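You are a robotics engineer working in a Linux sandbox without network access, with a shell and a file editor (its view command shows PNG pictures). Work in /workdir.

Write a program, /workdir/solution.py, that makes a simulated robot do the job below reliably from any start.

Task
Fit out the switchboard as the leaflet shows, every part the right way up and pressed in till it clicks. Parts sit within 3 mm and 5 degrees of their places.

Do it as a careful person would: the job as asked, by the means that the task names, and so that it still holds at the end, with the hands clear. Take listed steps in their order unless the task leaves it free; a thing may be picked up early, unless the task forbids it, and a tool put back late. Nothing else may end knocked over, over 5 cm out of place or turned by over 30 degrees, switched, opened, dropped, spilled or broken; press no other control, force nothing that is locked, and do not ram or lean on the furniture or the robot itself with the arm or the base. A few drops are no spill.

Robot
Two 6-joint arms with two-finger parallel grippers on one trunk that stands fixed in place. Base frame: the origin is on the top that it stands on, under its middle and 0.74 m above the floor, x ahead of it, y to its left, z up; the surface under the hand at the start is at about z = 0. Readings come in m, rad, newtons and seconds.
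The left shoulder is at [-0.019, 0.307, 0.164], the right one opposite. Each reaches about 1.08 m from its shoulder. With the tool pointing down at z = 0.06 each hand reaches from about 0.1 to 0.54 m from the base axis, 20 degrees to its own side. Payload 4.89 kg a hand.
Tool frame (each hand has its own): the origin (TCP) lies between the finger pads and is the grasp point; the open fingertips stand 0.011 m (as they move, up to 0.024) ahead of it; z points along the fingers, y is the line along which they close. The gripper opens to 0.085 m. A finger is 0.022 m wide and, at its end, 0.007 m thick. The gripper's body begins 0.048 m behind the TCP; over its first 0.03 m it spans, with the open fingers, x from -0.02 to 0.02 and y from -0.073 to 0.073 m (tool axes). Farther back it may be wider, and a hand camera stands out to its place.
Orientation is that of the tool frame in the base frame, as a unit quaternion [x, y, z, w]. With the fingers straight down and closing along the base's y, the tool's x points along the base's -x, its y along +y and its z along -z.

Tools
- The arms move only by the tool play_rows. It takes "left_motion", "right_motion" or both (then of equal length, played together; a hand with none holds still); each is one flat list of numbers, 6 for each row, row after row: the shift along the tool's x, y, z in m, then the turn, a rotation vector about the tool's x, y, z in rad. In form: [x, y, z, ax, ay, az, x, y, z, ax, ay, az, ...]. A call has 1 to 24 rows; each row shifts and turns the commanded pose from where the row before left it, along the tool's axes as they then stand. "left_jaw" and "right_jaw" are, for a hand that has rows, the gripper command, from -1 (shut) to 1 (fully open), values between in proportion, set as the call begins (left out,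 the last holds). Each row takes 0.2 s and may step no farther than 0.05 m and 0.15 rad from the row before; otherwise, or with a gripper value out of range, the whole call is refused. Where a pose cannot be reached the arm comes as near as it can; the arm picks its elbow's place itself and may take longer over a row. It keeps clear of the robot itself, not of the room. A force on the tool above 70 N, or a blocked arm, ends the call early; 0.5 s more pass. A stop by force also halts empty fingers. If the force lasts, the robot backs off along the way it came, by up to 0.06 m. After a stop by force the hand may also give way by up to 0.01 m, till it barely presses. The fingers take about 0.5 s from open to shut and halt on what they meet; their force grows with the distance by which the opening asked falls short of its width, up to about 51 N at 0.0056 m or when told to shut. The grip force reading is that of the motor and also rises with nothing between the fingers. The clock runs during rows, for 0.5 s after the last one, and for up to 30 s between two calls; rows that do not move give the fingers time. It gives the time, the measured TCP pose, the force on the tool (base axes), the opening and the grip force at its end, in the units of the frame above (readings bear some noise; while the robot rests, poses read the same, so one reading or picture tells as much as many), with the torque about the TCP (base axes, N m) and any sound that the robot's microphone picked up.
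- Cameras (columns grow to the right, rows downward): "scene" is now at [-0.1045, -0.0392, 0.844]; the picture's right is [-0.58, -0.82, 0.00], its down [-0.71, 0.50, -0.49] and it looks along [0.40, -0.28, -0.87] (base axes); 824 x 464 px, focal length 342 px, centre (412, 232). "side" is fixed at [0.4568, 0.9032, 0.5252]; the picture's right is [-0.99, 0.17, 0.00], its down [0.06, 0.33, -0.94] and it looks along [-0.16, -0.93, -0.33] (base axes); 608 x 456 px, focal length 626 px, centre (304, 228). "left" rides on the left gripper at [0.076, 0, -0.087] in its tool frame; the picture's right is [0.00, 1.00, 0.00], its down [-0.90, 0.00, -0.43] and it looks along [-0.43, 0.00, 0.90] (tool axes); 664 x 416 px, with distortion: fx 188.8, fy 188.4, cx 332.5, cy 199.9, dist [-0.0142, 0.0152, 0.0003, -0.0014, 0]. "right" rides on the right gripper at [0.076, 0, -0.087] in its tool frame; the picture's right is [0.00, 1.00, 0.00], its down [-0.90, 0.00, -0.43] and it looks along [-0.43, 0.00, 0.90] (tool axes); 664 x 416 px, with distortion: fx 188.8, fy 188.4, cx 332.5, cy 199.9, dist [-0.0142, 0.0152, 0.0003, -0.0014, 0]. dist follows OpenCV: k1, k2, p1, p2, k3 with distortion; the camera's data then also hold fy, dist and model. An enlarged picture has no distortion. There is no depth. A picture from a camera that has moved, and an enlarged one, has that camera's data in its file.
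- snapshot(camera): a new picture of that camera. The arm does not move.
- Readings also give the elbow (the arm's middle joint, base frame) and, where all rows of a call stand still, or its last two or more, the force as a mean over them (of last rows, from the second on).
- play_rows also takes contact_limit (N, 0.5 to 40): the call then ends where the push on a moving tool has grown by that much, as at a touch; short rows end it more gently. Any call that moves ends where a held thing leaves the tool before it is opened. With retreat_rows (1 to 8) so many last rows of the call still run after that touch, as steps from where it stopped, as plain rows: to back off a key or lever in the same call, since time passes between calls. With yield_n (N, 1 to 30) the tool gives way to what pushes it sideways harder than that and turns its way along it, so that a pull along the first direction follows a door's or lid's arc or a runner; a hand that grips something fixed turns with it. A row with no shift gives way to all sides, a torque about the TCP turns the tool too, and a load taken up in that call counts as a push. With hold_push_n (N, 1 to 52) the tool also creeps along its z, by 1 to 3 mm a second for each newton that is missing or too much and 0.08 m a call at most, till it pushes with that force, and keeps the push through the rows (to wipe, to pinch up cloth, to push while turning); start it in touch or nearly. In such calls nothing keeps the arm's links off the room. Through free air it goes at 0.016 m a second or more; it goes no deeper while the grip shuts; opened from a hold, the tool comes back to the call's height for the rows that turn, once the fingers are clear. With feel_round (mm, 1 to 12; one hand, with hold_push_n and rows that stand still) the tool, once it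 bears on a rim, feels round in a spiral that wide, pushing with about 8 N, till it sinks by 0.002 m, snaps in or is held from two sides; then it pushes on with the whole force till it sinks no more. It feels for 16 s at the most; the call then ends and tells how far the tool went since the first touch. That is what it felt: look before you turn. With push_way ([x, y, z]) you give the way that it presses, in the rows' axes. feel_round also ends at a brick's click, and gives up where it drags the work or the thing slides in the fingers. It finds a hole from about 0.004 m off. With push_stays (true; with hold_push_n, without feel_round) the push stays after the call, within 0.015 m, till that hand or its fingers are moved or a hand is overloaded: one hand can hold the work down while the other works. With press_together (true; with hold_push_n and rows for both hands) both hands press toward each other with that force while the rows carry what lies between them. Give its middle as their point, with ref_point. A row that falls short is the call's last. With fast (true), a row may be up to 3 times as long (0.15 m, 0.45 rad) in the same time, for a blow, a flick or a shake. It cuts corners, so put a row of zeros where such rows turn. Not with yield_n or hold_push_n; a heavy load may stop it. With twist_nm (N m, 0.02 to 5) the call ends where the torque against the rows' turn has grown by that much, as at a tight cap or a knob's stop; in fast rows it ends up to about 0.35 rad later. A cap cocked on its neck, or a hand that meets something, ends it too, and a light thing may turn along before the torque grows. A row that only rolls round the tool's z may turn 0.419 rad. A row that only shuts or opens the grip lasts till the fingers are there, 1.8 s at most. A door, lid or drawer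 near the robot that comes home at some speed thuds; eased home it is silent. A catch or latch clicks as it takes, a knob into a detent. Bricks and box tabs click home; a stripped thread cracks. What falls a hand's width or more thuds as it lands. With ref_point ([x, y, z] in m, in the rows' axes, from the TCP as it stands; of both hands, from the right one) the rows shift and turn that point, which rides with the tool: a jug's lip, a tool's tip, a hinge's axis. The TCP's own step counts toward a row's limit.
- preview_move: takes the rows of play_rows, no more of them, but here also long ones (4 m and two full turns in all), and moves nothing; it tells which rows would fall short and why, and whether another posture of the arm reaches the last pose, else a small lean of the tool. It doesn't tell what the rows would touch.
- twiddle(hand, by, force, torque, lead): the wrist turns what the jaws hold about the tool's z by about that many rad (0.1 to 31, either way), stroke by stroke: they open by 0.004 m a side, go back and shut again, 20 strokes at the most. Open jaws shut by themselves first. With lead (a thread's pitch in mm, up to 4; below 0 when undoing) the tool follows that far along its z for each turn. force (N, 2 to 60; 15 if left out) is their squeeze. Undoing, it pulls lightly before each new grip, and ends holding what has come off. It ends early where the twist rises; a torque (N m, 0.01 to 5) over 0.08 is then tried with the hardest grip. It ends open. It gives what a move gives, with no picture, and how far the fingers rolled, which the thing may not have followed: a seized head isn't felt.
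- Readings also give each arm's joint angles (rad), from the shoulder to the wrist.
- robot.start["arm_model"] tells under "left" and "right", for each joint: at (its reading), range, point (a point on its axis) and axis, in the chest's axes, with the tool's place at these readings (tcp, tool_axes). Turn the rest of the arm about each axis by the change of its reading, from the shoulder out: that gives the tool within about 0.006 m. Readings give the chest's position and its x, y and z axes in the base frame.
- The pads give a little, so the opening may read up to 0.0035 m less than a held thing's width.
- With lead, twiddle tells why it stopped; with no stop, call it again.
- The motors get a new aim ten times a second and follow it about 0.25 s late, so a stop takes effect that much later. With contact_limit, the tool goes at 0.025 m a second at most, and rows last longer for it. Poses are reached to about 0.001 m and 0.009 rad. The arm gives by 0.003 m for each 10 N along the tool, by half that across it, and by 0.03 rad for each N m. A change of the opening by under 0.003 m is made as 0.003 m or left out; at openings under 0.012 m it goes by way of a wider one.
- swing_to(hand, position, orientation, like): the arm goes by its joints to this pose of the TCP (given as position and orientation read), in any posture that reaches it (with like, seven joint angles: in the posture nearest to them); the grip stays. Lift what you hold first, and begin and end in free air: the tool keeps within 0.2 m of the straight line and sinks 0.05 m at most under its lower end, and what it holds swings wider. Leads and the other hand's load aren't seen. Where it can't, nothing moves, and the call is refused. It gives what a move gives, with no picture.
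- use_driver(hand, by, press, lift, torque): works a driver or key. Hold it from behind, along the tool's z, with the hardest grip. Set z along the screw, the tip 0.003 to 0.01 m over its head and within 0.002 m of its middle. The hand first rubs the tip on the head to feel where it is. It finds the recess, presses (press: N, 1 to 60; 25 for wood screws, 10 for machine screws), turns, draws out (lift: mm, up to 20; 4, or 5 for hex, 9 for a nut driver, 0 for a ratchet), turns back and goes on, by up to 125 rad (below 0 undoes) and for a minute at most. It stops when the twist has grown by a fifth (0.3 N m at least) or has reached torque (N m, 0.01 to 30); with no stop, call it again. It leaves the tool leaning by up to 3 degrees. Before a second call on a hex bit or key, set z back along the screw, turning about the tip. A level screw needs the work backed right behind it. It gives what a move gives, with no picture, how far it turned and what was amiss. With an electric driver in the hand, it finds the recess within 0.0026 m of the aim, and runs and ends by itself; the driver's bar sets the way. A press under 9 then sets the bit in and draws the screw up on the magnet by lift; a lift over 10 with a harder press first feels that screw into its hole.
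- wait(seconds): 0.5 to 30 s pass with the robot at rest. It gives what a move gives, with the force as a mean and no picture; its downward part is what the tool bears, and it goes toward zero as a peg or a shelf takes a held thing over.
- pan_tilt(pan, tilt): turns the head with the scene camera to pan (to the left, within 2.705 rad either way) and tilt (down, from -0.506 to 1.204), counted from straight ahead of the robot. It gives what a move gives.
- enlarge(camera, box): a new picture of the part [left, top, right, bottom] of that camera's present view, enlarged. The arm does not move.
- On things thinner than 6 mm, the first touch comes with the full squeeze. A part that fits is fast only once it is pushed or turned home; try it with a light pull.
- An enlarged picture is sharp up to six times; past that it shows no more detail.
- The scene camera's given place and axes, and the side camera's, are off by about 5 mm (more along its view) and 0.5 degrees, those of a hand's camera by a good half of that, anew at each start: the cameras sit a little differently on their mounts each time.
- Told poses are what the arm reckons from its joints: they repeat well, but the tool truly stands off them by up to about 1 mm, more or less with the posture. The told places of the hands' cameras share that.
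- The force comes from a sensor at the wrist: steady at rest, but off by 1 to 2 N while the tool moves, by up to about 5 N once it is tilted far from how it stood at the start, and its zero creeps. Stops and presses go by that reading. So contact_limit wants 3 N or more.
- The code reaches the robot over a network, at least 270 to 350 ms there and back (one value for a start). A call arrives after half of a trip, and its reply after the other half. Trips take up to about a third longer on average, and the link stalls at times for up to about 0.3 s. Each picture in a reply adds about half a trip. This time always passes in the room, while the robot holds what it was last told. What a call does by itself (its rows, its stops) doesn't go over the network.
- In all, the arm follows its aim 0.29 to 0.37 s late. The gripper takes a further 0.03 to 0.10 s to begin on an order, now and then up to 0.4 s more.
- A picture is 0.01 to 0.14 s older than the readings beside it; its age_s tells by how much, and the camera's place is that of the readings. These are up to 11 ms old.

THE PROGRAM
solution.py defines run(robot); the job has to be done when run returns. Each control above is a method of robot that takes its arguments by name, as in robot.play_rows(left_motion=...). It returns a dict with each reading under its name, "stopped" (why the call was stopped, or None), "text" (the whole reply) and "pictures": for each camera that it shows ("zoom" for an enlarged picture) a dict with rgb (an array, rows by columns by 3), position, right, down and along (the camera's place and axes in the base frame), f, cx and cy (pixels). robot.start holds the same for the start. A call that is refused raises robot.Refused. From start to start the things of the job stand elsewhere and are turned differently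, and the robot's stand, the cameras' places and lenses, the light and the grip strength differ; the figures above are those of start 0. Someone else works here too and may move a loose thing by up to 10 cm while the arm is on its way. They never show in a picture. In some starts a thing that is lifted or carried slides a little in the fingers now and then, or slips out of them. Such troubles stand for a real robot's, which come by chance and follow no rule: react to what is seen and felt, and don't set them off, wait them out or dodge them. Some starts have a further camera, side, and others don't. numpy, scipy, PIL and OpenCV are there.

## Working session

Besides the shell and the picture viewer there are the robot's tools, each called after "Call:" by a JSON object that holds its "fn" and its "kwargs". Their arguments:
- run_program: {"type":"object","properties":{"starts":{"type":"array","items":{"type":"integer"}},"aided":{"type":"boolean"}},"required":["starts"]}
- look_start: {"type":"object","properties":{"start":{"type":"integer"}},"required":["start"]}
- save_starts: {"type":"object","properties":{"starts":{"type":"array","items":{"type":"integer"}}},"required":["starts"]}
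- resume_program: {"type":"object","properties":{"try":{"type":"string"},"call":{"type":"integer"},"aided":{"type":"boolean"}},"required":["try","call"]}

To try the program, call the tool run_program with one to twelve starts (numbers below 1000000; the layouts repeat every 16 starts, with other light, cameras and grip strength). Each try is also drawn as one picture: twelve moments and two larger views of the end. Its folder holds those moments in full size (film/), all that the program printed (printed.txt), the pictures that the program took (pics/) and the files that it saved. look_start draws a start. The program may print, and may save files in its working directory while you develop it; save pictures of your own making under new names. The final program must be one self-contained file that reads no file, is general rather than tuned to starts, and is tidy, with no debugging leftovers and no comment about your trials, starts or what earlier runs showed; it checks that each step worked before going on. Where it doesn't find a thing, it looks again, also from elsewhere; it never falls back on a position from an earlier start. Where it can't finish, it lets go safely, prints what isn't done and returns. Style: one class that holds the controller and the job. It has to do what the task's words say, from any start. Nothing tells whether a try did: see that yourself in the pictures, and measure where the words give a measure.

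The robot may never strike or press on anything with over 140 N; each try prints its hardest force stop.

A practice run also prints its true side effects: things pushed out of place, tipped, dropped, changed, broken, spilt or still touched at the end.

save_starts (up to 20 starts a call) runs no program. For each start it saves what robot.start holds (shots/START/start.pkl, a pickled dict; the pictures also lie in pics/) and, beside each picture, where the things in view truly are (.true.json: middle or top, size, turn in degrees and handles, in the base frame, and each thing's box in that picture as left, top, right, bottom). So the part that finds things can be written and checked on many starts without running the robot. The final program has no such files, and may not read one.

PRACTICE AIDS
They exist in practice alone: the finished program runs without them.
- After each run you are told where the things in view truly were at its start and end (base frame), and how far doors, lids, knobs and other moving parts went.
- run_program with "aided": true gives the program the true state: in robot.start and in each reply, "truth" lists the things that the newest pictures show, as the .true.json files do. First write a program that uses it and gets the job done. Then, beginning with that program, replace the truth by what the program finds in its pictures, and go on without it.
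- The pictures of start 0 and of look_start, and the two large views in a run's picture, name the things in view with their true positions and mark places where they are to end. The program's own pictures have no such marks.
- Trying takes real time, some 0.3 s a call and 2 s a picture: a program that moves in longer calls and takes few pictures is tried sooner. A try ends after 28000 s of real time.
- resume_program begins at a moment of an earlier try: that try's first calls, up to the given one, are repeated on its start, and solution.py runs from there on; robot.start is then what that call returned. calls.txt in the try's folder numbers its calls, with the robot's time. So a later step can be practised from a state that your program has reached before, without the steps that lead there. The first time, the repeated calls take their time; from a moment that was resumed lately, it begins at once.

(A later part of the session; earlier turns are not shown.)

```bash
cd /workdir && cat dev/core.py dev/parts.py
```

```text
from types import SimpleNamespace as Record

import cv2
import numpy as np
from scipy.optimize import least_squares
from scipy.spatial.transform import Rotation

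MM = 0.001
EX, EY, EZ = np.eye(3)


# ---------------------------------------------------------------- geometry

def unit(v):
    return v / np.maximum(np.linalg.norm(v, axis=-1, keepdims=True), 1e-12)


def wrap(angle, period=2 * np.pi):
    return (angle + period / 2) % period - period / 2


def rigid(shift=(0, 0, 0), turn=(0, 0, 0)):
    """The 4 x 4 pose with this shift and this rotation vector."""
    pose = np.eye(4)
    pose[:3, :3] = cv2.Rodrigues(np.array(turn, float))[0]
    pose[:3, 3] = shift
    return pose


def flat(x, y, z, yaw=0.0):
    return rigid((x, y, z), (0, 0, yaw))


def inverse(pose):
    back = np.eye(4)
    back[:3, :3] = pose[:3, :3].T
    back[:3, 3] = -pose[:3, :3].T @ pose[:3, 3]
    return back


def twist(pose):
    """Shift and rotation vector of a pose, as six numbers."""
    return np.r_[pose[:3, 3], Rotation.from_matrix(pose[:3, :3]).as_rotvec()]


def apply(pose, points):
    return np.asarray(points, float) @ pose[:3, :3].T + pose[:3, 3]


def yaw_of(pose):
    return np.arctan2(pose[1, 0], pose[0, 0])


def project(view, points):
    local = apply(inverse(view.pose), points)
    return view.f * local[..., :2] / np.maximum(local[..., 2:], 1e-3) + view.centre


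def back_project(view, pixels, height):
    """Where the rays of these pixels meet the level plane at this height."""
    slopes = (np.asarray(pixels, float) - view.centre) / view.f
    rays = np.concatenate([slopes, np.ones_like(slopes[..., :1])], -1) @ view.pose[:3, :3].T
    eye = view.pose[:3, 3]
    return eye + rays * (height - eye[2]) / np.minimum(rays[..., 2:], -1e-3)


def sample(image, pixels):
    """Bilinear samples of an image at an (n, m, 2) array of pixels."""
    return cv2.remap(image, pixels.astype(np.float32), None, cv2.INTER_LINEAR,
                     borderMode=cv2.BORDER_REPLICATE)


def hidden(points, eye, solids, grow=0.0):
    """Which points lie behind one of the solids, each a (pose, rows of low and high corner)."""
    result = np.zeros(len(points), bool)
    for pose, boxes in solids:
        back = inverse(pose)
        start = apply(back, points)[:, None]
        way = apply(back, eye) - start
        way[np.abs(way) < 1e-9] = 1e-9
        low, high = (boxes[:, :3] - grow - start) / way, (boxes[:, 3:] + grow - start) / way
        enter, leave = np.minimum(low, high).max(-1), np.maximum(low, high).min(-1)
        result |= ((enter < leave) & (leave > 0) & (enter < 1)).any(1)
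    return result


# ------------------------------------------------------------- edge models
# An edge model is an array of samples. Each row holds a point, the edge's direction, the
# normals of the two faces that meet there, the radius that rounds it and the length it
# stands for. The builders take millimetres.

def edge(start, end, face, side, radius=0.0, step=2.0):
    start, end, face, side = (np.array(v, float) for v in (start, end, face, side))
    length = np.linalg.norm(end - start)
    count = max(1, int(length / step))
    points = start + np.outer((np.arange(count) + 0.5) / count, end - start) - radius * (face + side)
    rest = np.r_[unit(end - start), face, side, radius * MM, length / count * MM]
    return np.c_[points * MM, np.tile(rest, (count, 1))]


def outline(x, y, width, length, z, face=1, inward=False, radius=0.0, corner=0.6, step=2.0):
    """The four level edges of a block's top (face 1) or bottom (-1), or of a window."""
    rows = []
    for side, along, reach, span in ((EX, EY, width, length), (EY, EX, length, width)):
        for sign in (1, -1):
            middle, half = np.array([x, y, z]) + sign * side * reach / 2, along * (span / 2 - corner)
            rows.append(edge(middle - half, middle + half, face * EZ,
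                             -sign * side if inward else sign * side, radius, step))
    return np.vstack(rows)


def uprights(x, y, width, length, low, high, radius=0.0, step=2.0):
    return np.vstack([edge((x + i * width / 2, y + j * length / 2, low),
                           (x + i * width / 2, y + j * length / 2, high), i * EX, j * EY, radius, step)
                      for i in (1, -1) for j in (1, -1)])


def circle(x, y, z, radius, face=1):
    """The top (face 1) or bottom (-1) rim of an upright cylinder, or a painted dot."""
    count = int(np.clip(4 * radius, 8, 40))
    angles = 2 * np.pi * np.arange(count) / count
    out = np.c_[np.cos(angles), np.sin(angles), np.zeros(count)]
    return np.c_[((x, y, z) + radius * out) * MM, np.cross(EZ, out), np.tile(face * EZ, (count, 1)), out,
                 np.zeros(count), np.full(count, min(2 * np.pi / count, 0.35) * radius * MM)]


def flanks(x, y, low, high, radius):
    """The two lines along which an upright cylinder is seen against its background."""
    ends, none = ((x, y, low), (x, y, high)), np.zeros(3)
    return np.vstack([edge(*ends, none, none, radius, 1.0), edge(*ends[::-1], none, none, radius, 1.0)])


def block(x, y, width, length, low, high):
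    return np.array([x - width / 2, y - length / 2, low, x + width / 2, y + length / 2, high]) * MM


def visible_edges(view, model, pose, solids=()):
    """The samples of a model that a view shows: points in the model's frame, pixels, normals."""
    eye = apply(inverse(pose), view.pose[:3, 3])
    points, along, face, side = (model.edges[:, i:i + 3] for i in (0, 3, 6, 9))
    sight = unit(eye - points)
    facing, siding = (face * sight).sum(1), (side * sight).sum(1)
    round_flank = ~face.any(1)
    across = unit(np.cross(along, sight))
    across[(across * (face + side)).sum(1) < 0] *= -1
    crease = (facing > 0) & (siding > 0)
    points = points + model.edges[:, 12:13] * np.where(crease[:, None], unit(face + side), across)
    keep = round_flank | (facing > 0.08) | (siding > 0.15)
    keep &= np.abs((along * sight).sum(1)) < 0.93
    keep &= ~(crease & (np.minimum(facing, siding) < 0.04))
    keep[keep] = ~hidden(points[keep] + sight[keep] * MM, eye, [(np.eye(4), model.inner)], -0.3 * MM)
    world = apply(pose, points)
    pixels = project(view, world)
    size = np.array(view.image.shape[1::-1])
    keep &= ((pixels > 4) & (pixels < size - 5)).all(1)
    keep[keep] = ~hidden(world[keep], view.pose[:3, 3], list(solids) + view.solids, 0.8 * MM)
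    points, world, pixels = points[keep], world[keep], pixels[keep]
    stride = project(view, world + (along[keep] * model.edges[keep, 13:]) @ pose[:3, :3].T) - pixels
    trust = np.where(crease[keep] & (model.edges[keep, 12] > 0), 0.25, 1.0)
    scale = view.f / apply(inverse(view.pose), world)[:, 2]
    return Record(points=points, pixels=pixels, stride=stride, trust=trust, scale=scale, keep=keep,
                  normal=unit(stride[:, ::-1] * (1, -1)))


def edge_strength(view, seen, reach):
    """Colour gradient across each seen edge sample, at each whole pixel within the reach."""
    offsets = np.arange(-reach - 1, reach + 2)
    line = seen.pixels[:, None] + offsets[:, None] * seen.normal[:, None]
    profile = np.mean([sample(view.image, line + share * seen.stride[:, None])
                       for share in (-0.4, -0.2, 0, 0.2, 0.4)], 0)
    slope = np.linalg.norm(profile[:, 2:] - profile[:, :-2], axis=-1)
    return slope * 100 / (profile[:, 1:-1].mean(-1) + 30)


def match_edges(view, model, pose, solids, reach):
    """Pair the model's visible samples with the picture's edges within the reach (metres)."""
    seen = visible_edges(view, model, pose, solids)
    if len(seen.points) == 0:
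        seen.found, seen.weight = seen.pixels, seen.trust
        return seen
    limit = np.maximum(reach * seen.scale, 1.5)
    span = int(limit.max()) + 2
    strength = edge_strength(view, seen, span)
    offsets = np.arange(-span + 1, span)
    left, middle, right = strength[:, :-2], strength[:, 1:-1], strength[:, 2:]
    peaks = (middle >= left) & (middle > right) & (np.abs(offsets) <= limit[:, None] + 0.5)
    merit = peaks * middle * np.exp(-(offsets / limit[:, None]) ** 2)
    best, rows = merit.argmax(1), np.arange(len(merit))
    left, middle, right = left[rows, best], middle[rows, best], right[rows, best]
    shift = offsets[best] + 0.5 * (left - right) / np.minimum(left - 2 * middle + right, -1e-6)
    clear = merit[rows, best] > 0
    seen.found = seen.pixels + np.where(clear, shift, 0)[:, None] * seen.normal
    seen.weight = clear * seen.trust * np.clip((middle - 2.5) / 6, 0, 1)
    return seen


def edge_errors(view, seen, pose):
    """Distance in metres of each matched sample from its edge in the picture."""
    return ((project(view, apply(pose, seen.points)) - seen.found) * seen.normal).sum(1) / seen.scale


def edge_slopes(view, seen, pose):
    """How each sample's distance changes with a small shift and turn in the model's frame."""
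    slopes = (seen.pixels - view.centre) / view.f
    push = np.c_[seen.normal, -(slopes * seen.normal).sum(1)] @ view.pose[:3, :3].T @ pose[:3, :3]
    return np.c_[push, np.cross(seen.points, push)]


def search_poses(view, model, pose, solids, moves, slack=0.15 * MM, most=1):
    """Of many small moves in the model's frame, take those that lay most edges on edges."""
    seen = visible_edges(view, model, pose, solids)
    if len(seen.points) < 8:
        return [pose]
    slopes = (edge_slopes(view, seen, pose).T * seen.scale).astype(np.float32)
    span = min(int(np.abs(moves[::len(moves) // 500 + 1] @ slopes).max()) + 2, 150)
    strength = np.tanh(np.maximum(edge_strength(view, seen, span) - 2, 0) / 12).astype(np.float32)
    strength = cv2.dilate(strength, np.ones((1, 2 * int(slack * np.median(seen.scale) + 0.5) + 1)))
    some = np.arange(0, len(strength), len(strength) // 300 + 1)
    scores = np.concatenate([
        strength[some, np.clip(batch.astype(np.float32) @ slopes[:, some] + span + 0.5, 0, 2 * span).astype(int)]
        @ seen.trust[some] for batch in np.array_split(moves, len(moves) // 4000 + 1)])
    best = []
    for move in moves[np.argsort(-scores)[:300]]:
        if len(best) < most and all(np.std((move - other) @ slopes / seen.scale) > 2 * slack for other in best):
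            best.append(move)
    return [pose @ rigid(move[:3], move[3:]) for move in best]


def search_pose(view, model, pose, solids, moves):
    return search_poses(view, model, pose, solids, moves)[0]


def move_grid(*ranges):
    """All combinations of moves; each range is (direction as six numbers, extent, step)."""
    steps = [np.arange(-round(extent / step), round(extent / step) + 1) * step for _, extent, step in ranges]
    amounts = np.stack(np.meshgrid(*steps), -1).reshape(-1, len(ranges))
    return amounts @ np.array([direction for direction, _, _ in ranges], float)


def refine_pose(views, model, pose, spread, solids=(), reaches=(0.9, 0.6, 0.4, 0.35), prior=None):
    """Fit a pose to the edges in the views; spread is the prior's deviation in the model's frame."""
    prior = pose if prior is None else prior
    stiffness = np.diag(1 / np.square(spread))
    support = count = 0
    for reach in reaches:
        matches = [(view, match_edges(view, model, pose, solids, reach * MM)) for view in views]
        matches = [(view, seen) for view, seen in matches if len(seen.points)]
        if not matches:
            return Record(pose=pose, support=0.0, count=0)
        weight = np.concatenate([seen.weight for _, seen in matches])
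        slopes = np.vstack([edge_slopes(view, seen, pose) for view, seen in matches])
        grain = np.concatenate([np.maximum(0.3 * reach * MM, 0.4 / seen.scale) for _, seen in matches])
        for _ in range(4):
            errors = np.concatenate([edge_errors(view, seen, pose) for view, seen in matches])
            robust = weight / (1 + (errors / grain) ** 2) / (3 * grain) ** 2
            step = np.linalg.solve(slopes.T * robust @ slopes + stiffness,
                                   -slopes.T @ (robust * errors) - stiffness @ twist(inverse(prior) @ pose))
            pose = pose @ rigid(step[:3], step[3:])
        count = sum(seen.trust.sum() for _, seen in matches)
        support = (weight * (np.abs(errors) < 2 * grain)).sum() / count
    return Record(pose=pose, support=support, count=count)


def rectify(view, pose, half_width, half_length, pitch):
    """The picture as it lies on the x-y plane of a pose: x to the right, y upward."""
    xs, ys = np.arange(-half_width, half_width, pitch), np.arange(half_length, -half_length, -pitch)
    grid = np.stack([*np.meshgrid(xs + pitch / 2, ys - pitch / 2), np.zeros((len(ys), len(xs)))], -1)
    return sample(view.image, project(view, apply(pose, grid)))


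# --------------------------------------------------------------- the parts
# A part's frame has its origin under its middle, x along the rows and y toward its top.
# A paint is the log of brightness, of red over green and of blue over green, less the table's.

PAINTS = {
    'table': (0, 0, 0), 'white': (0.75, 0.14, 0.04), 'cream': (0.65, 0.16, -0.07),
    'grey': (0.33, 0.12, 0.09), 'slate': (0.07, 0.1, 0.11), 'dark': (-0.45, 0.12, 0.09),
    'black': (-1.0, 0.12, 0.09), 'red': (0.0, 1.0, 0.02),
    'yellow': (0.31, 0.29, -0.8), 'green': (-0.18, -0.9, -0.67), 'blue': (0.07, -0.28, 0.52),
    'orange': (0.12, 0.62, -1.0), 'pink': (0.2, 0.49, 0.12),
}
UNIT = 22.37
ROW_Y = 30
FRAME_TOP = 14
FACE_LOW, FACE_TOP = 22, 30
NO_EDGES = np.zeros((0, 14))


def dot(paint, x, y, z, radius):
    edges = circle(x, y, z, radius)
    return Record(paint=paint, corners=edges[:, :3], edges=edges)


def patch(paint, x, y, z, width, length, edges=None, **style):
    corners = np.array([(x + i * width / 2, y + j * length / 2, z)
                        for i, j in ((1, 1), (-1, 1), (-1, -1), (1, -1))]) * MM
    return Record(paint=paint, corners=corners,
                  edges=outline(x, y, width, length, z, **style) if edges is None else edges)


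def lettering(paint, y, width):
    return patch(paint, 0, y, FACE_TOP, width, 2, NO_EDGES)


def make_kind(family, size, marks, edges=(), inner=(), turns=2):
    """A kind of part. Its first mark is its face; turns is how many ways that outline fits."""
    return Record(family=family, size=np.array(size) * MM, marks=marks, turns=turns, inner=np.array(inner),
                  edges=np.vstack([mark.edges for mark in marks] + list(edges)))


def make_module(units, paint, marks, edges=(), inner=(), height=FACE_TOP):
    width = units * UNIT - 0.6
    body = width - 1.9
    edges = [*edges, outline(0, 0, width, 45, FACE_LOW, -1, radius=0.6),
             uprights(0, 0, width, 45, FACE_LOW + 1, FACE_TOP - 1, 0.6),
             uprights(0, 0, body, 38, 3.5, FACE_LOW - 1), outline(0, 0, body, 38, 3, -1)]
    inner = [*inner, block(0, 0, width, 45, FACE_LOW, FACE_TOP), block(0, 0, body, 38, 3, FACE_LOW)]
    face = patch(paint, 0, 0, FACE_TOP, width, 45, radius=0.6)
    return make_kind('module', (width, 45, height), [face, *marks], edges, inner, 2 * units)


def make_switch(paint, bar):
    paddle = [edge((side * 9.05, -19, 33.8), (side * 9.05, 19, 31.3), EZ, side * EX) for side in (1, -1)]
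    paddle.append(edge((-9, -19, 33.8), (9, -19, 33.8), EZ, -EY))
    return make_module(1, paint, [patch(bar, 0, 12.85, 31.7, 10, 3.6, corner=0.3, step=1)], paddle,
                       [block(0, y, 18.1, 9.5, FACE_TOP, 32.5 - y / 15) for y in (-14.25, -4.75, 4.75, 14.25)], 33.8)


def make_regulator(paint, dots, word):
    angles = np.radians(205 - 46 * np.arange(6))
    marks = [dot(dots, 17.25 * np.cos(angle), 17.25 * np.sin(angle), FACE_TOP, 1.2 + 0.25 * index)
             for index, angle in enumerate(angles)]
    return make_module(2, paint, [*marks, lettering('slate', -18.5, word)],
                       [circle(0, 0, 39, 3)], [block(0, 0, 5, 5, FACE_TOP, 39)], 40)


def make_socket(paint):
    return make_module(2, paint, [dot('dark', 0, 13, FACE_TOP, 3.7)] + [
        mark for side in (1, -1)
        for mark in (dot('dark', side * 8.2, 3, FACE_TOP, 2.35), dot('black', side * 9.5, -7, FACE_TOP, 2.9))])


def make_knob(paint, radius):
    return make_kind('knob', (2 * radius, 2 * radius, 16), [dot(paint, 0, 0, 14, radius)],
                     [circle(0, 0, 16, radius - 2), flanks(0, 0, 1, 13, radius), circle(0, 0, 0, radius, -1)],
                     [block(0, 0, 1.4 * radius, 1.4 * radius, 0, 14)], 1)


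def make_plug(paint, width, length, high, marks, inner=(), height=None):
    return make_kind('plug', (width, length, height or high),
                     [patch(paint, 0, 0, high, width, length, radius=4.3, corner=4.3), *marks],
                     [uprights(0, 0, width, length, 4.3, high - 4.3, 4.3),
                      outline(0, 0, width, length, 0, -1, radius=4.3, corner=4.3)],
                     [block(0, 0, width - 2.6, length - 2.6, 1.3, high - 1.3), *inner], 1)


def make_plate(paint, width, length, high, thick, windows, rail, marks=()):
    face = patch(paint, 0, 0, high, width, length, radius=0.5, corner=7, step=4)
    holes = [patch('table', x, y, high, wide, long, inward=True, step=4) for x, y, wide, long in windows]
    far, end = windows[0][1] + windows[0][3] / 2, max(x + wide / 2 for x, _, wide, _ in windows)
    bars = [(0, 0, width, rail)]
    for side in (1, -1):
        bars += [(0, side * (far + length / 2) / 2, width, length / 2 - far),
                 (side * (end + width / 2) / 2, 0, width / 2 - end, length)]
    lower = [outline(x, y, wide, long, high - thick, -1, inward=True, step=4) for x, y, wide, long in windows]
    return make_kind('plate', (width, length, high), [face, *holes, *marks], lower,
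                     [block(*bar, high - thick, high) for bar in bars], 2 if marks else 1)


def make_box():
    rim = patch('white', 0, 0, BOX_RIM, 244, 144, radius=0.9, corner=7, step=4)
    edges = [outline(0, 0, 244, 144, 8, -1, corner=7, step=4)]
    walls = [wall for side in (1, -1) for wall in (block(side * 120, 0, 4, 144, 0, BOX_RIM - 0.4),
                                                   block(0, side * 70, 244, 4, 0, BOX_RIM - 0.4))]
    return make_kind('box', (244, 144, BOX_RIM), [rim], edges, walls, 1)


def slots():
    """Each module of the leaflet, in its order, with its middle on the grid frame."""
    for y, row in ((ROW_Y, TOP_ROW), (-ROW_Y, BOTTOM_ROW)):
        left = -4.5 * UNIT
        for name in row:
            width = UNIT * round(KINDS[name].size[0] / MM / UNIT)
            yield name, left + width / 2, y
            left += width


def make_frame():
    windows = []
    for name, x, y in slots():
        half = KINDS[name].size[0] / MM / 2 - 0.45
        left, right = max(x - half, -99.6), min(x + half, 99.6)
        windows.append(((left + right) / 2, y, right - left, 39))
    arrow = Record(paint='yellow', edges=NO_EDGES,
                   corners=np.array([(-10, 54, FRAME_TOP), (10, 54, FRAME_TOP), (0, 66, FRAME_TOP)]) * MM)
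    return make_plate('slate', 240, 140, FRAME_TOP, 4, windows, 21, [arrow])


BOX_RIM = 54.2
TOP_ROW = ('pilot lamp', 'rocker switch', 'rocker switch', 'rocker switch', 'bell push',
           'fan regulator', 'dimmer')
BOTTOM_ROW = ('power switch', 'white socket', 'rocker switch', 'rocker switch', 'charging port',
              'power switch', 'grey socket')
KINDS = {
    'box': make_box(),
    'cover plate': make_plate('cream', 252, 152, 12, 6, [(0, y, 201.8, 46) for y in (ROW_Y, -ROW_Y)], 14),
    'rocker switch': make_switch('white', 'dark'),
    'power switch': make_switch('red', 'white'),
    'pilot lamp': make_module(1, 'white', [patch('green', 0, 7.5, 32.5, 15, 19, radius=1, corner=1),
                                           lettering('slate', -13, 16)],
                              inner=[block(0, 7.5, 14, 18, FACE_TOP, 32.3)], height=32.5),
    'bell push': make_module(1, 'yellow', [dot('dark', 0, -6, 33, 8), lettering('slate', 13, 15)], height=33),
    'charging port': make_module(1, 'dark', [patch('white', 0, 5, FACE_TOP, 14.2, 7.2, step=1),
                                             patch('blue', 0, 5, FACE_TOP, 12.2, 5.2, NO_EDGES),
                                             lettering('white', -12, 12)]),
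    'fan regulator': make_regulator('white', 'blue', 12),
    'dimmer': make_regulator('grey', 'orange', 18),
    'white socket': make_socket('white'),
    'grey socket': make_socket('grey'),
    'blue knob': make_knob('blue', 13.85),
    'orange knob': make_knob('orange', 11.9),
    'night light': make_plug('pink', 35.7, 33.8, 20.3, [patch('white', 0, 0, 26, 27, 27, NO_EDGES)],
                             [block(0, 0, 29, 29, 20, 42)], 46),
    'phone adaptor': make_plug('dark', 35.6, 21.5, 42.3, [patch('white', 0, 0, 42.3, 13.4, 6, step=1),
                                                          patch('dark', 0, 0, 42.3, 11.4, 4, NO_EDGES)]),
}
KINDS['grid frame'] = make_frame()
```

```bash
cd /workdir && cat dev/detect.py dev/paths.py
```

```text
# ---------------------------------------------------------- finding things

SHIFT_X, SHIFT_Y, SHIFT_Z, TURN_X, TURN_Y, TURN_Z = np.eye(6)
WORK_AREA = np.array([(0.0, -1.1), (0.62, 0.2)])


def log_colours(image):
    logs = np.log(image + 6)
    return np.dstack([logs.mean(-1), logs[..., 0] - logs[..., 1], logs[..., 2] - logs[..., 1]])


def pixel_grid(view):
    return np.dstack(np.meshgrid(*map(np.arange, view.image.shape[1::-1])))


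def table_tint(views):
    """The commonest tint on the work area, which is the table's."""
    tints = []
    for view in views:
        ground = back_project(view, pixel_grid(view), 0)[..., :2]
        inside = ((ground > WORK_AREA[0]) & (ground < WORK_AREA[1])).all(-1)
        tints.append(cv2.GaussianBlur(log_colours(view.image), (0, 0), 2)[inside][::5, 1:])
    counts, *steps = np.histogram2d(*np.vstack(tints).T, bins=120, range=[(-0.6, 0.6)] * 2)
    peak = np.unravel_index(cv2.GaussianBlur(counts, (0, 0), 1.5).argmax(), counts.shape)
    return np.array([step[index] + 0.005 for step, index in zip(steps, peak)])


def paint_map(view, tint):
    """Each pixel's log colour, less that of the table near it."""
    colours = log_colours(cv2.GaussianBlur(view.image, (0, 0), 0.7))
    smooth = cv2.GaussianBlur(colours, (0, 0), 2)
    table = (np.linalg.norm(smooth[..., 1:] - tint, axis=-1) < 0.05).astype(np.float32)
    sums = cv2.resize(np.dstack([colours[..., 0] * table, table]), None, fx=1 / 8, fy=1 / 8,
                      interpolation=cv2.INTER_AREA)
    sums = cv2.GaussianBlur(sums, (0, 0), 4) + 0.01 * sums.mean((0, 1)) + 1e-9
    brightness = cv2.resize(sums[..., 0] / sums[..., 1], table.shape[::-1])
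    return (colours - np.dstack([brightness, np.broadcast_to(tint, (*table.shape, 2))])).astype(np.float32)


def paint_share(paints, name):
    """For each pixel, the odds that it shows this paint rather than the table or anything else."""
    paint = np.array(PAINTS[name], np.float32)
    chroma = 0.06 + 0.25 * np.linalg.norm(paint[1:] - PAINTS['grey'][1:])
    own = np.exp(-0.5 * (((paints - paint) / (0.25, chroma, chroma)) ** 2).sum(-1))
    table = np.exp(-0.5 * ((paints / (0.3, 0.05, 0.05)) ** 2).sum(-1))
    return (own / (own + table + 0.08)).astype(np.float32)


def fill(canvas, corners, value):
    cv2.fillPoly(canvas, [np.rint(corners * 16).astype(np.int32)], value, cv2.LINE_8, 4)


def stencil(kind, yaw, pitch):
    """Weights that reward the face's paint on the face, and fine it around the face and in its windows."""
    half = int(np.hypot(*kind.size[:2]) / 2 / pitch) + 5
    face, plain = np.zeros((2, 6 * half + 3, 6 * half + 3), np.float32)
    turn = flat(0, 0, 0, yaw)
    for index, mark in enumerate(kind.marks):
        corners = apply(turn, mark.corners)[:, :2] * (3, -3) / pitch + 3 * half + 1
        if index == 0 or mark.paint == 'table':
            fill(face, corners, float(index == 0))
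        fill(plain, corners, float(index == 0))
    ring = cv2.dilate(face, cv2.getStructuringElement(cv2.MORPH_ELLIPSE, (19, 19))) - face
    weights = plain / plain.sum() - ring / ring.sum()
    return 9 * cv2.resize(weights, (2 * half + 1,) * 2, interpolation=cv2.INTER_AREA)


def rough_places(view, paints, kind, most):
    """Upright poses at which the view shows this kind's outline in its paint, the likeliest first."""
    height = kind.marks[0].corners[0, 2] + (REST_TOP * MM if kind.family == 'plug' else 0)
    pitch = np.clip(kind.size[:2].max() / 30, 1.3 * MM, 4 * MM)
    ground = back_project(view, pixel_grid(view)[::15, ::15], height).reshape(-1, 3)[:, :2]
    low, high = np.maximum(ground.min(0), WORK_AREA[0]), np.minimum(ground.max(0), WORK_AREA[1])
    if (high - low < 10 * pitch).any():
        return []
    xs, ys = np.arange(low[0], high[0], pitch), np.arange(high[1], low[1], -pitch)
    pixels = project(view, np.dstack([*np.meshgrid(xs, ys), np.full((len(ys), len(xs)), height)]))
    share = cv2.GaussianBlur(paint_share(paints, kind.marks[0].paint), (0, 0),
                             0.3 * pitch * view.f / (view.pose[2, 3] - height))
    share = cv2.remap(share, pixels.astype(np.float32), None, cv2.INTER_LINEAR)
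    lopsided = len(kind.marks) > 1 and kind.turns == 2
    span = 1 if kind.family == 'knob' else 90 if kind.turns == 4 else 360 if lopsided else 180
    yaws = np.radians(np.arange(0, span, 10 if kind.size[0] < 0.1 else 5) - 90)
    scores = np.array([cv2.filter2D(share, -1, stencil(kind, yaw, pitch), borderType=cv2.BORDER_CONSTANT)
                       for yaw in yaws])
    best = scores.max(0)
    reach = int(kind.size[:2].min() / pitch) | 1
    rows, columns = np.nonzero((best > 0.27) & (best == cv2.dilate(best, np.ones((reach, reach)))))
    found = [Record(score=best[row, column],
                    pose=flat(xs[column], ys[row], height - kind.marks[0].corners[0, 2],
                              yaws[scores[:, row, column].argmax()]))
             for row, column in zip(rows, columns)]
    return sorted(found, key=lambda place: -place.score)[:most]


def likeness(view, kind, pose, solids=()):
    """How well the marks on a face agree with the picture, from -1 to 1; None if too little shows."""
    outlines = [project(view, apply(pose, mark.corners)) for mark in kind.marks]
    size = np.array(view.image.shape[1::-1])
    low, high = (np.clip(bound, 0, size).astype(int) for bound in (outlines[0].min(0), outlines[0].max(0) + 1))
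    if (high - low < 8).any():
        return None
    drawn = np.full((*(high - low)[::-1], 3), PAINTS[kind.marks[0].paint], np.float32)
    face = np.zeros(drawn.shape[:2], np.uint8)
    middle = kind.marks[0].corners.mean(0)
    inset = middle + (kind.marks[0].corners - middle) * (1 - 4.5 * MM / kind.size)
    fill(face, project(view, apply(pose, inset)) - low, 1)
    for mark, corners in zip(kind.marks[1:], outlines[1:]):
        fill(drawn, corners - low, PAINTS[mark.paint])
    rows, columns = np.nonzero(face)
    level = Record(**{**vars(view), 'pose': inverse(pose) @ view.pose})
    points = apply(pose, back_project(level, np.c_[columns, rows] + low, middle[2]))
    clear = ~hidden(points, view.pose[:3, 3], list(solids) + view.solids, MM)
    if clear.sum() < 0.4 * cv2.contourArea(outlines[0].astype(np.float32)):
        return None
    blur = max(1.0, 0.4 * MM * view.f / np.linalg.norm(pose[:3, 3] - view.pose[:3, 3]))
    seen = log_colours(view.image[low[1]:high[1], low[0]:high[0]])
    pair = [cv2.GaussianBlur(image, (0, 0), sigma)[rows[clear], columns[clear]]
            for image, sigma in ((drawn, np.hypot(blur, 0.6)), (seen, 0.7 * blur))]
    slopes = np.c_[np.ones(clear.sum()), rows[clear], columns[clear]]
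    pair = [(values - slopes @ np.linalg.lstsq(slopes, values, rcond=None)[0]).ravel() for values in pair]
    return float(unit(pair[0]) @ unit(pair[1]))


def level_moves(kind, extent, turn):
    """Moves in a part's own plane, in steps that its edges can tell apart."""
    step = max(0.4 * MM, extent / 10)
    ranges = [(SHIFT_X, extent, step), (SHIFT_Y, extent, step)]
    if kind.family != 'knob':
        ranges.append((TURN_Z, turn, max(2 * step / kind.size[:2].max(), turn / 6)))
    return move_grid(*ranges)


def fit_level(views, kind, pose, extent, turn, solids=(), lift=0.3 * MM):
    """Fit a part that lies level within this extent and turn of a pose."""
    for share in (1, 0.3) if extent > 3 * MM else (1,):
        pose = search_pose(views[0], kind, pose, solids, level_moves(kind, extent * share, turn * share))
    spin = 1e-5 if kind.family == 'knob' else 0.05
    grain = max(1.0, 1.5e3 * np.linalg.norm(pose[:3, 3] - views[0].pose[:3, 3]) / views[0].f)
    return refine_pose(views, kind, pose, (3 * MM, 3 * MM, lift, 1e-4, 1e-4, spin), solids,
                       np.array([0.9, 0.6, 0.45, 0.4]) * grain)


def recognise(view, name, place):
    """Fit a kind at a rough place, turn it the way its marks lie and rate the result."""
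    kind = KINDS[name]
    extent, turn = (3 * MM, 0.12) if kind.size[0] < 0.1 else (7 * MM, 0.06)
    fit = fit_level([view], kind, place.pose, extent, turn)
    alike = 0.7
    if len(kind.marks) > 1:
        ways = [fit.pose @ flat(0, 0, 0, 2 * np.pi * way / kind.turns) for way in range(kind.turns)]
        rates = [likeness(view, kind, way) or 0 for way in ways]
        fit, alike = fit_level([view], kind, ways[np.argmax(rates)], extent / 3, turn / 3), max(rates)
    return Record(name=name, pose=fit.pose, merit=max(alike, 0) * np.sqrt(place.score * fit.support),
                  detail=(place.score, fit.support, alike))


def footprint(thing, grow=0.0):
    size = KINDS[thing.name].size[:2] + 2 * grow
    return tuple(thing.pose[:2, 3] / MM), tuple(size / MM), np.degrees(yaw_of(thing.pose))


def overlap(first, second):
    return cv2.rotatedRectangleIntersection(first, second)[0] != cv2.INTERSECT_NONE


def find_things(views, tint, names):
    """The things of these kinds that stand in the views, each once, the surest first."""
    found = []
    for view in views:
        paints = paint_map(view, tint)
        for name in names:
            most = 7 if name == 'rocker switch' else 4 if KINDS[name].size[0] < 0.1 else 1
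            found += [recognise(view, name, place) for place in rough_places(view, paints, KINDS[name], most)]
    kept = []
    for thing in sorted(found, key=lambda thing: -thing.merit):
        if thing.merit > LEAST_MERIT and not any(overlap(footprint(thing, -4 * MM), footprint(other, -4 * MM))
                                                 for other in kept):
            kept.append(thing)
    return kept


LEAST_MERIT = 0.15
REST_TOP = 21.6


# ------------------------------------------------------- the arm and its hand

ARM_BASE = np.array([0.06, -0.42])
CAMERA_TILT = np.radians(25.5)
TOLD_MOUNT = np.array([[0, -np.cos(CAMERA_TILT), -np.sin(CAMERA_TILT), 0.0765], [1, 0, 0, 0],
                       [0, -np.sin(CAMERA_TILT), np.cos(CAMERA_TILT), -0.0874], [0, 0, 0, 1]])
FULL_OPENING = 0.085
FINGER_WIDTH = 0.022
CLEAR_RADIUS = 0.27
CAMERA_BOX = (0.04, -0.03, -0.125, 0.1, 0.03, -0.075)


def pointing_down(position, heading, lean=0.0):
    """A tool pose with its camera toward the heading; a positive lean raises the camera."""
    return flat(*position, heading) @ rigid(turn=(np.pi, 0, 0)) @ rigid(turn=(0, lean, 0))


def raised(pose, height):
    return rigid((0, 0, height)) @ pose


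def outward(pose, distance):
    """The pose shifted away from the arm's base."""
    return rigid(distance * unit(np.r_[pose[:2, 3] - ARM_BASE, 0])) @ pose


def tip_reach(opening):
    """How far ahead of the TCP the fingertips stand at this opening."""
    return 0.011 + 0.057 * (np.sqrt(1 - (opening / 0.114 - 0.103) ** 2) - 0.767)


def finger_boxes(opening):
    """The fingers and the gripper's body in the tool frame."""
    gap, tip = opening / 2, tip_reach(opening)
    boxes = [(-0.04, -0.045, -0.14, 0.04, 0.045, -0.06), (-0.02, -0.072, -0.1, 0.02, 0.072, -0.05)]
    for side in (1, -1):
        for half, thick, front, back in ((0.011, 0.0075, 0, 0.018), (0.012, 0.015, 0.018, 0.041),
                                         (0.016, 0.031, 0.041, 0.075)):
            near, far = sorted((side * gap, side * (gap + thick)))
            boxes.append((-half, near, tip - back, half, far, tip - front))
    return np.array(boxes)


def straight(start, end, stride=0.045, swing=0.14):
    """Poses along a straight move, without its start."""
    shift, turn = end[:3, 3] - start[:3, 3], twist(inverse(start) @ end)[3:]
    count = int(np.ceil(max(np.linalg.norm(shift) / stride, np.linalg.norm(turn) / swing, 1)))
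    return [rigid(shift * share) @ start @ rigid(turn=turn * share) for share in np.arange(1, count + 1) / count]


def bearing(points):
    return np.arctan2(points[..., 1] - ARM_BASE[1], points[..., 0] - ARM_BASE[0])


def shoulder_angle(wrist):
    return bearing(wrist) - np.arcsin(min(1, 0.134 / np.linalg.norm(wrist[:2] - ARM_BASE)))


def attitude(pose):
    """A tool's lean, and its heading from its bearing, counted so that the last joint never wraps."""
    axis = np.cross(-EZ, pose[:3, 2])
    lean = unit(axis) * np.arctan2(np.linalg.norm(axis), -pose[2, 2])
    wrist = pose[:3, 3] - 0.242 * pose[:3, 2]
    shoulder = shoulder_angle(wrist)
    heading = shoulder + (yaw_of(rigid(turn=-lean) @ pose) - shoulder) % (2 * np.pi)
    return np.r_[lean, heading - bearing(pose[:3, 3])]


def detour(start, end):
    """Poses from one pose to another that keep away from the arm's own base, without the start."""
    shares = np.linspace(0, 1, 200)[:, None]
    points = (1 - shares) * start[:3, 3] + shares * end[:3, 3]
    ring = ARM_BASE[0] + np.sqrt(np.maximum(CLEAR_RADIUS ** 2 - (points[:, 1] - ARM_BASE[1]) ** 2, 0))
    ramp = np.minimum(shares, 1 - shares)[:, 0] * np.linalg.norm(end[:2, 3] - start[:2, 3])
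    points[:, 0] += np.clip(ring - points[:, 0], 0, 2 * ramp)
    angles = (1 - shares) * attitude(start) + shares * attitude(end)
    angles[:, 3] += bearing(points)
    steps = np.maximum(np.linalg.norm(np.diff(points, axis=0), axis=1) / 0.044,
                       np.linalg.norm(np.diff(angles, axis=0), axis=1) / 0.135)
    covered = np.r_[0, np.cumsum(steps + 1e-9)]
    marks = np.linspace(0, covered[-1], int(covered[-1]) + 2)[1:]
    states = np.array([np.interp(marks, covered, column) for column in np.c_[points, angles].T]).T
    poses = [rigid(state[:3], state[3:6]) @ pointing_down((0, 0, 0), state[6]) for state in states]
    for index in range(len(poses) - 1):
        for _ in range(10):
            if arm_margin(poses[index]) < 0.015:
                poses[index] = outward(poses[index], 5 * MM)
    return [pose for before, after in zip([start] + poses, poses) for pose in straight(before, after, 0.049, 0.149)]


def route(start, end, height):
    """Poses that rise to a height, cross over and come down on the end pose."""
    up, over = (raised(pose, max(0, height - pose[2, 3])) for pose in (start, end))
    return ((straight(start, up) if up[2, 3] > start[2, 3] else []) + detour(up, over)
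            + (straight(over, end) if over[2, 3] > end[2, 3] else []))


def rows_between(poses):
    return [float(number) for before, after in zip(poses, poses[1:]) for number in twist(inverse(before) @ after)]


def arm_margin(pose):
    """How far the arm is, at this tool pose, from folding onto itself or winding its wrist to the end."""
    shoulder = np.r_[ARM_BASE, 0.163]
    wrist = pose[:3, 3] - 0.242 * pose[:3, 2]
    out, side = flat(0, 0, 0, shoulder_angle(wrist))[:3, :2].T
    link = unit(np.cross(pose[:3, 2], side))
    forearm_end = wrist - 0.1 * link - shoulder
    span = np.hypot(forearm_end @ out, forearm_end[2])
    slant = np.arctan2(forearm_end @ out, forearm_end[2]) - np.arccos(min(1, (0.027 + span ** 2) / (0.85 * span)))
    upper_arm = np.sin(slant) * out + np.cos(slant) * EZ
    hand = apply(pose, [(0, 0, -0.092), TOLD_MOUNT[:3, 3]]) - shoulder - 0.132 * side
    gaps = np.linalg.norm(hand - np.outer(np.maximum(hand @ upper_arm, 0), upper_arm), axis=1) - (0.155, 0.103)
    return min(span - 0.154, *gaps, 0.2 * (3.05 - np.arccos(np.clip(-pose[:3, 0] @ link, -1, 1))))


def column_margin(pose, height):
    return min(arm_margin(raised(pose, lift)) for lift in np.linspace(0, max(height - pose[2, 3], 0), 4))


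def hand_points(opening):
    """Points all through the fingers, the gripper and its camera, in the tool frame."""
    clouds = []
    for box in np.vstack([finger_boxes(opening), CAMERA_BOX]):
        step = 3 * MM if box[5] > 0 else 12 * MM
        axes = [np.linspace(low, high, int((high - low) / step) + 2) for low, high in box.reshape(2, 3).T]
        clouds.append(np.stack(np.meshgrid(*axes), -1).reshape(-1, 3))
    return np.vstack(clouds)


def headroom(points, solids, margin):
    """How far points can sink before they meet the table or one of these level solids."""
    room = points[:, 2].min()
    for pose, boxes in solids:
        local = apply(inverse(pose), points)
        for box in boxes:
            over = ((local[:, :2] > box[:2] - margin) & (local[:, :2] < box[3:5] + margin)).all(1)
            room = min(room, local[over, 2].min(initial=np.inf) - box[5])
    return room


def bounds(thing):
    """The level block that holds a thing, however it lies."""
    along = thing.pose[:2, np.abs(thing.pose[2, :3]).argmin()]
    level = flat(*thing.pose[:2, 3], 0, np.arctan2(along[1], along[0]))
    corners = surroundings(KINDS[thing.name], inverse(level) @ thing.pose, 0)
    return level, np.r_[corners.min(0), corners.max(0)][None]


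def make_grip(point, heading, lean, width, beyond=0, cost=0):
    """A way to hold a part: the tool's pose in its frame, with the fingertips so far beyond a point (mm)."""
    pose = pointing_down(np.array(point) * MM, np.radians(heading), np.radians(lean))
    return Record(pose=pose @ rigid((0, 0, beyond * MM - tip_reach(width * MM))), width=width * MM,
                  cost=cost + (lean / 20) ** 2 * (2 if lean < 0 else 1), label=(heading, lean, point[1]))


def grips_for(name):
    kind = KINDS[name]
    width, length, _ = kind.size / MM
    leans = (0, 8, 16, 24, 32, 40, 48, -8, -16, -24)
    if kind.family == 'module':
        return [grip for lean in leans for way in (0, 180) for grip in (
            make_grip((max(0, 14 - width / 2), 0, 26), way, lean, length, 8),
            make_grip((0, 0, 26), way + 90, lean, width, 2.5, cost=1.5),
            make_grip((0, -12, 26), way + 90, lean, width, 2.5, cost=4))]
    if name == 'grid frame':
        return [make_grip((0, 25, 12), way, lean, UNIT + 1.5, 8) for lean in (0, 8, -8) for way in (90, 270)]
    if name == 'cover plate':
        return [make_grip((UNIT, 0, 9), way, lean, 14, 5 - abs(lean) / 8) for lean in (0, 8, 16, -8) for way in (0, 180)]
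    if kind.family == 'knob':
        return [make_grip((0, 0, 8), way, lean, width, 4) for lean in (0, 8, 16) for way in range(0, 360, 45)]
    return [make_grip((0, 0, kind.marks[0].corners[0, 2] / MM - 10), way + turn, lean, span, 5)
            for lean in leans for way in (0, 180) for turn, span in ((0, length), (90, width))]


def box_corners(low, high):
    return np.stack(np.meshgrid(*zip(low, high)), -1).reshape(-1, 3)


def surroundings(kind, pose, margin):
    """The corners of a part's bounds, grown sideways by a margin."""
    half = kind.size[:2] / 2 + margin
    return apply(pose, box_corners((*-half, 0), (*half, kind.size[2])))


def solve_mount(views, box, mount):
    """Fit the hand camera's true place on the tool, and the box's pose, to views of the box."""
    kind = KINDS['box']
    spread = np.r_[[3 * MM] * 3, [0.008] * 3, 0.01, 0.02, 0.02, 0.5 * MM, 0.05, [0.35 * MM] * 3 * len(views)]
    focals = [view.f for view in views]

    def arrange(state):
        for view, focal, slack in zip(views, focals, state[11:].reshape(-1, 3)):
            view.pose, view.f = rigid(slack) @ view.tool @ mount @ rigid(state[:3], state[3:6]), focal * (1 + state[6])
        return box @ flat(*state[7:11])

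    def residuals(state):
        pose = arrange(state)
        return np.concatenate([state / spread] + [
            edge_errors(view, seen, pose) * seen.scale * np.sqrt(seen.weight) for view, seen in matches])

    state = np.zeros(len(spread))
    poses = [fit_level([view], kind, box, 8 * MM, 0.03, lift=3 * MM).pose for view in views]
    for reach in (1.2, 1.2, 0.8):
        matches = [(view, match_edges(view, kind, pose, (), reach * MM)) for view, pose in zip(views, poses)]
        state = least_squares(residuals, state, loss='cauchy', f_scale=0.7, x_scale=spread).x
        poses = [arrange(state)] * len(views)
    return mount @ rigid(state[:3], state[3:6]), poses[0], state


def fit_held(view, kind, pose, grip, expected):
    """Fit a part in the fingers: near its last pose if that is as well borne out as expected, else widely."""
    axes, pivot = grip.pose[:3, :3].T, apply(grip.pose, (0, 0, tip_reach(grip.width) - 4 * MM))
    closing = np.abs(axes[1]) > 0.7
    spread = np.r_[np.where(closing, 0.6 * MM, 1.5 * MM), np.where(closing, 0.03, 0.012)]
    near = refine_pose([view], kind, pose, spread)
    if near.support > expected:
        return near
    step = MM / np.clip(kind.size[:2].max() / 2, 0.025, 0.06)
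    moves = move_grid(*[(np.r_[axis, 0, 0, 0], extent, MM) for axis, extent in zip(axes, (5 * MM, 0, 5 * MM))],
                      *[(np.r_[np.cross(pivot, axis), axis], extent, step)
                        for axis, extent in zip(axes, (0.08, 0.16, 0.05))])
    fits = [refine_pose([view], kind, start, 2 * spread, reaches=(1.6, 1.2, 0.9, 0.6, 0.4, 0.35))
            for start in search_poses(view, kind, pose, (), moves, 0.5 * MM, 8)]
    wide = max(fits, key=lambda fit: fit.support)
    return wide if wide.support > near.support + 0.03 else near


def assembly(parts):
    """One edge model of the box with these parts, each a name and a shift from the box's origin."""
    placed = [(KINDS[name], shift) for name, shift in parts] or [(KINDS['box'], np.zeros(3))]
    return Record(edges=np.vstack([kind.edges + np.r_[shift, np.zeros(11)] for kind, shift in placed]),
                  inner=np.vstack([kind.inner + np.tile(shift, 2) for kind, shift in placed]))
```

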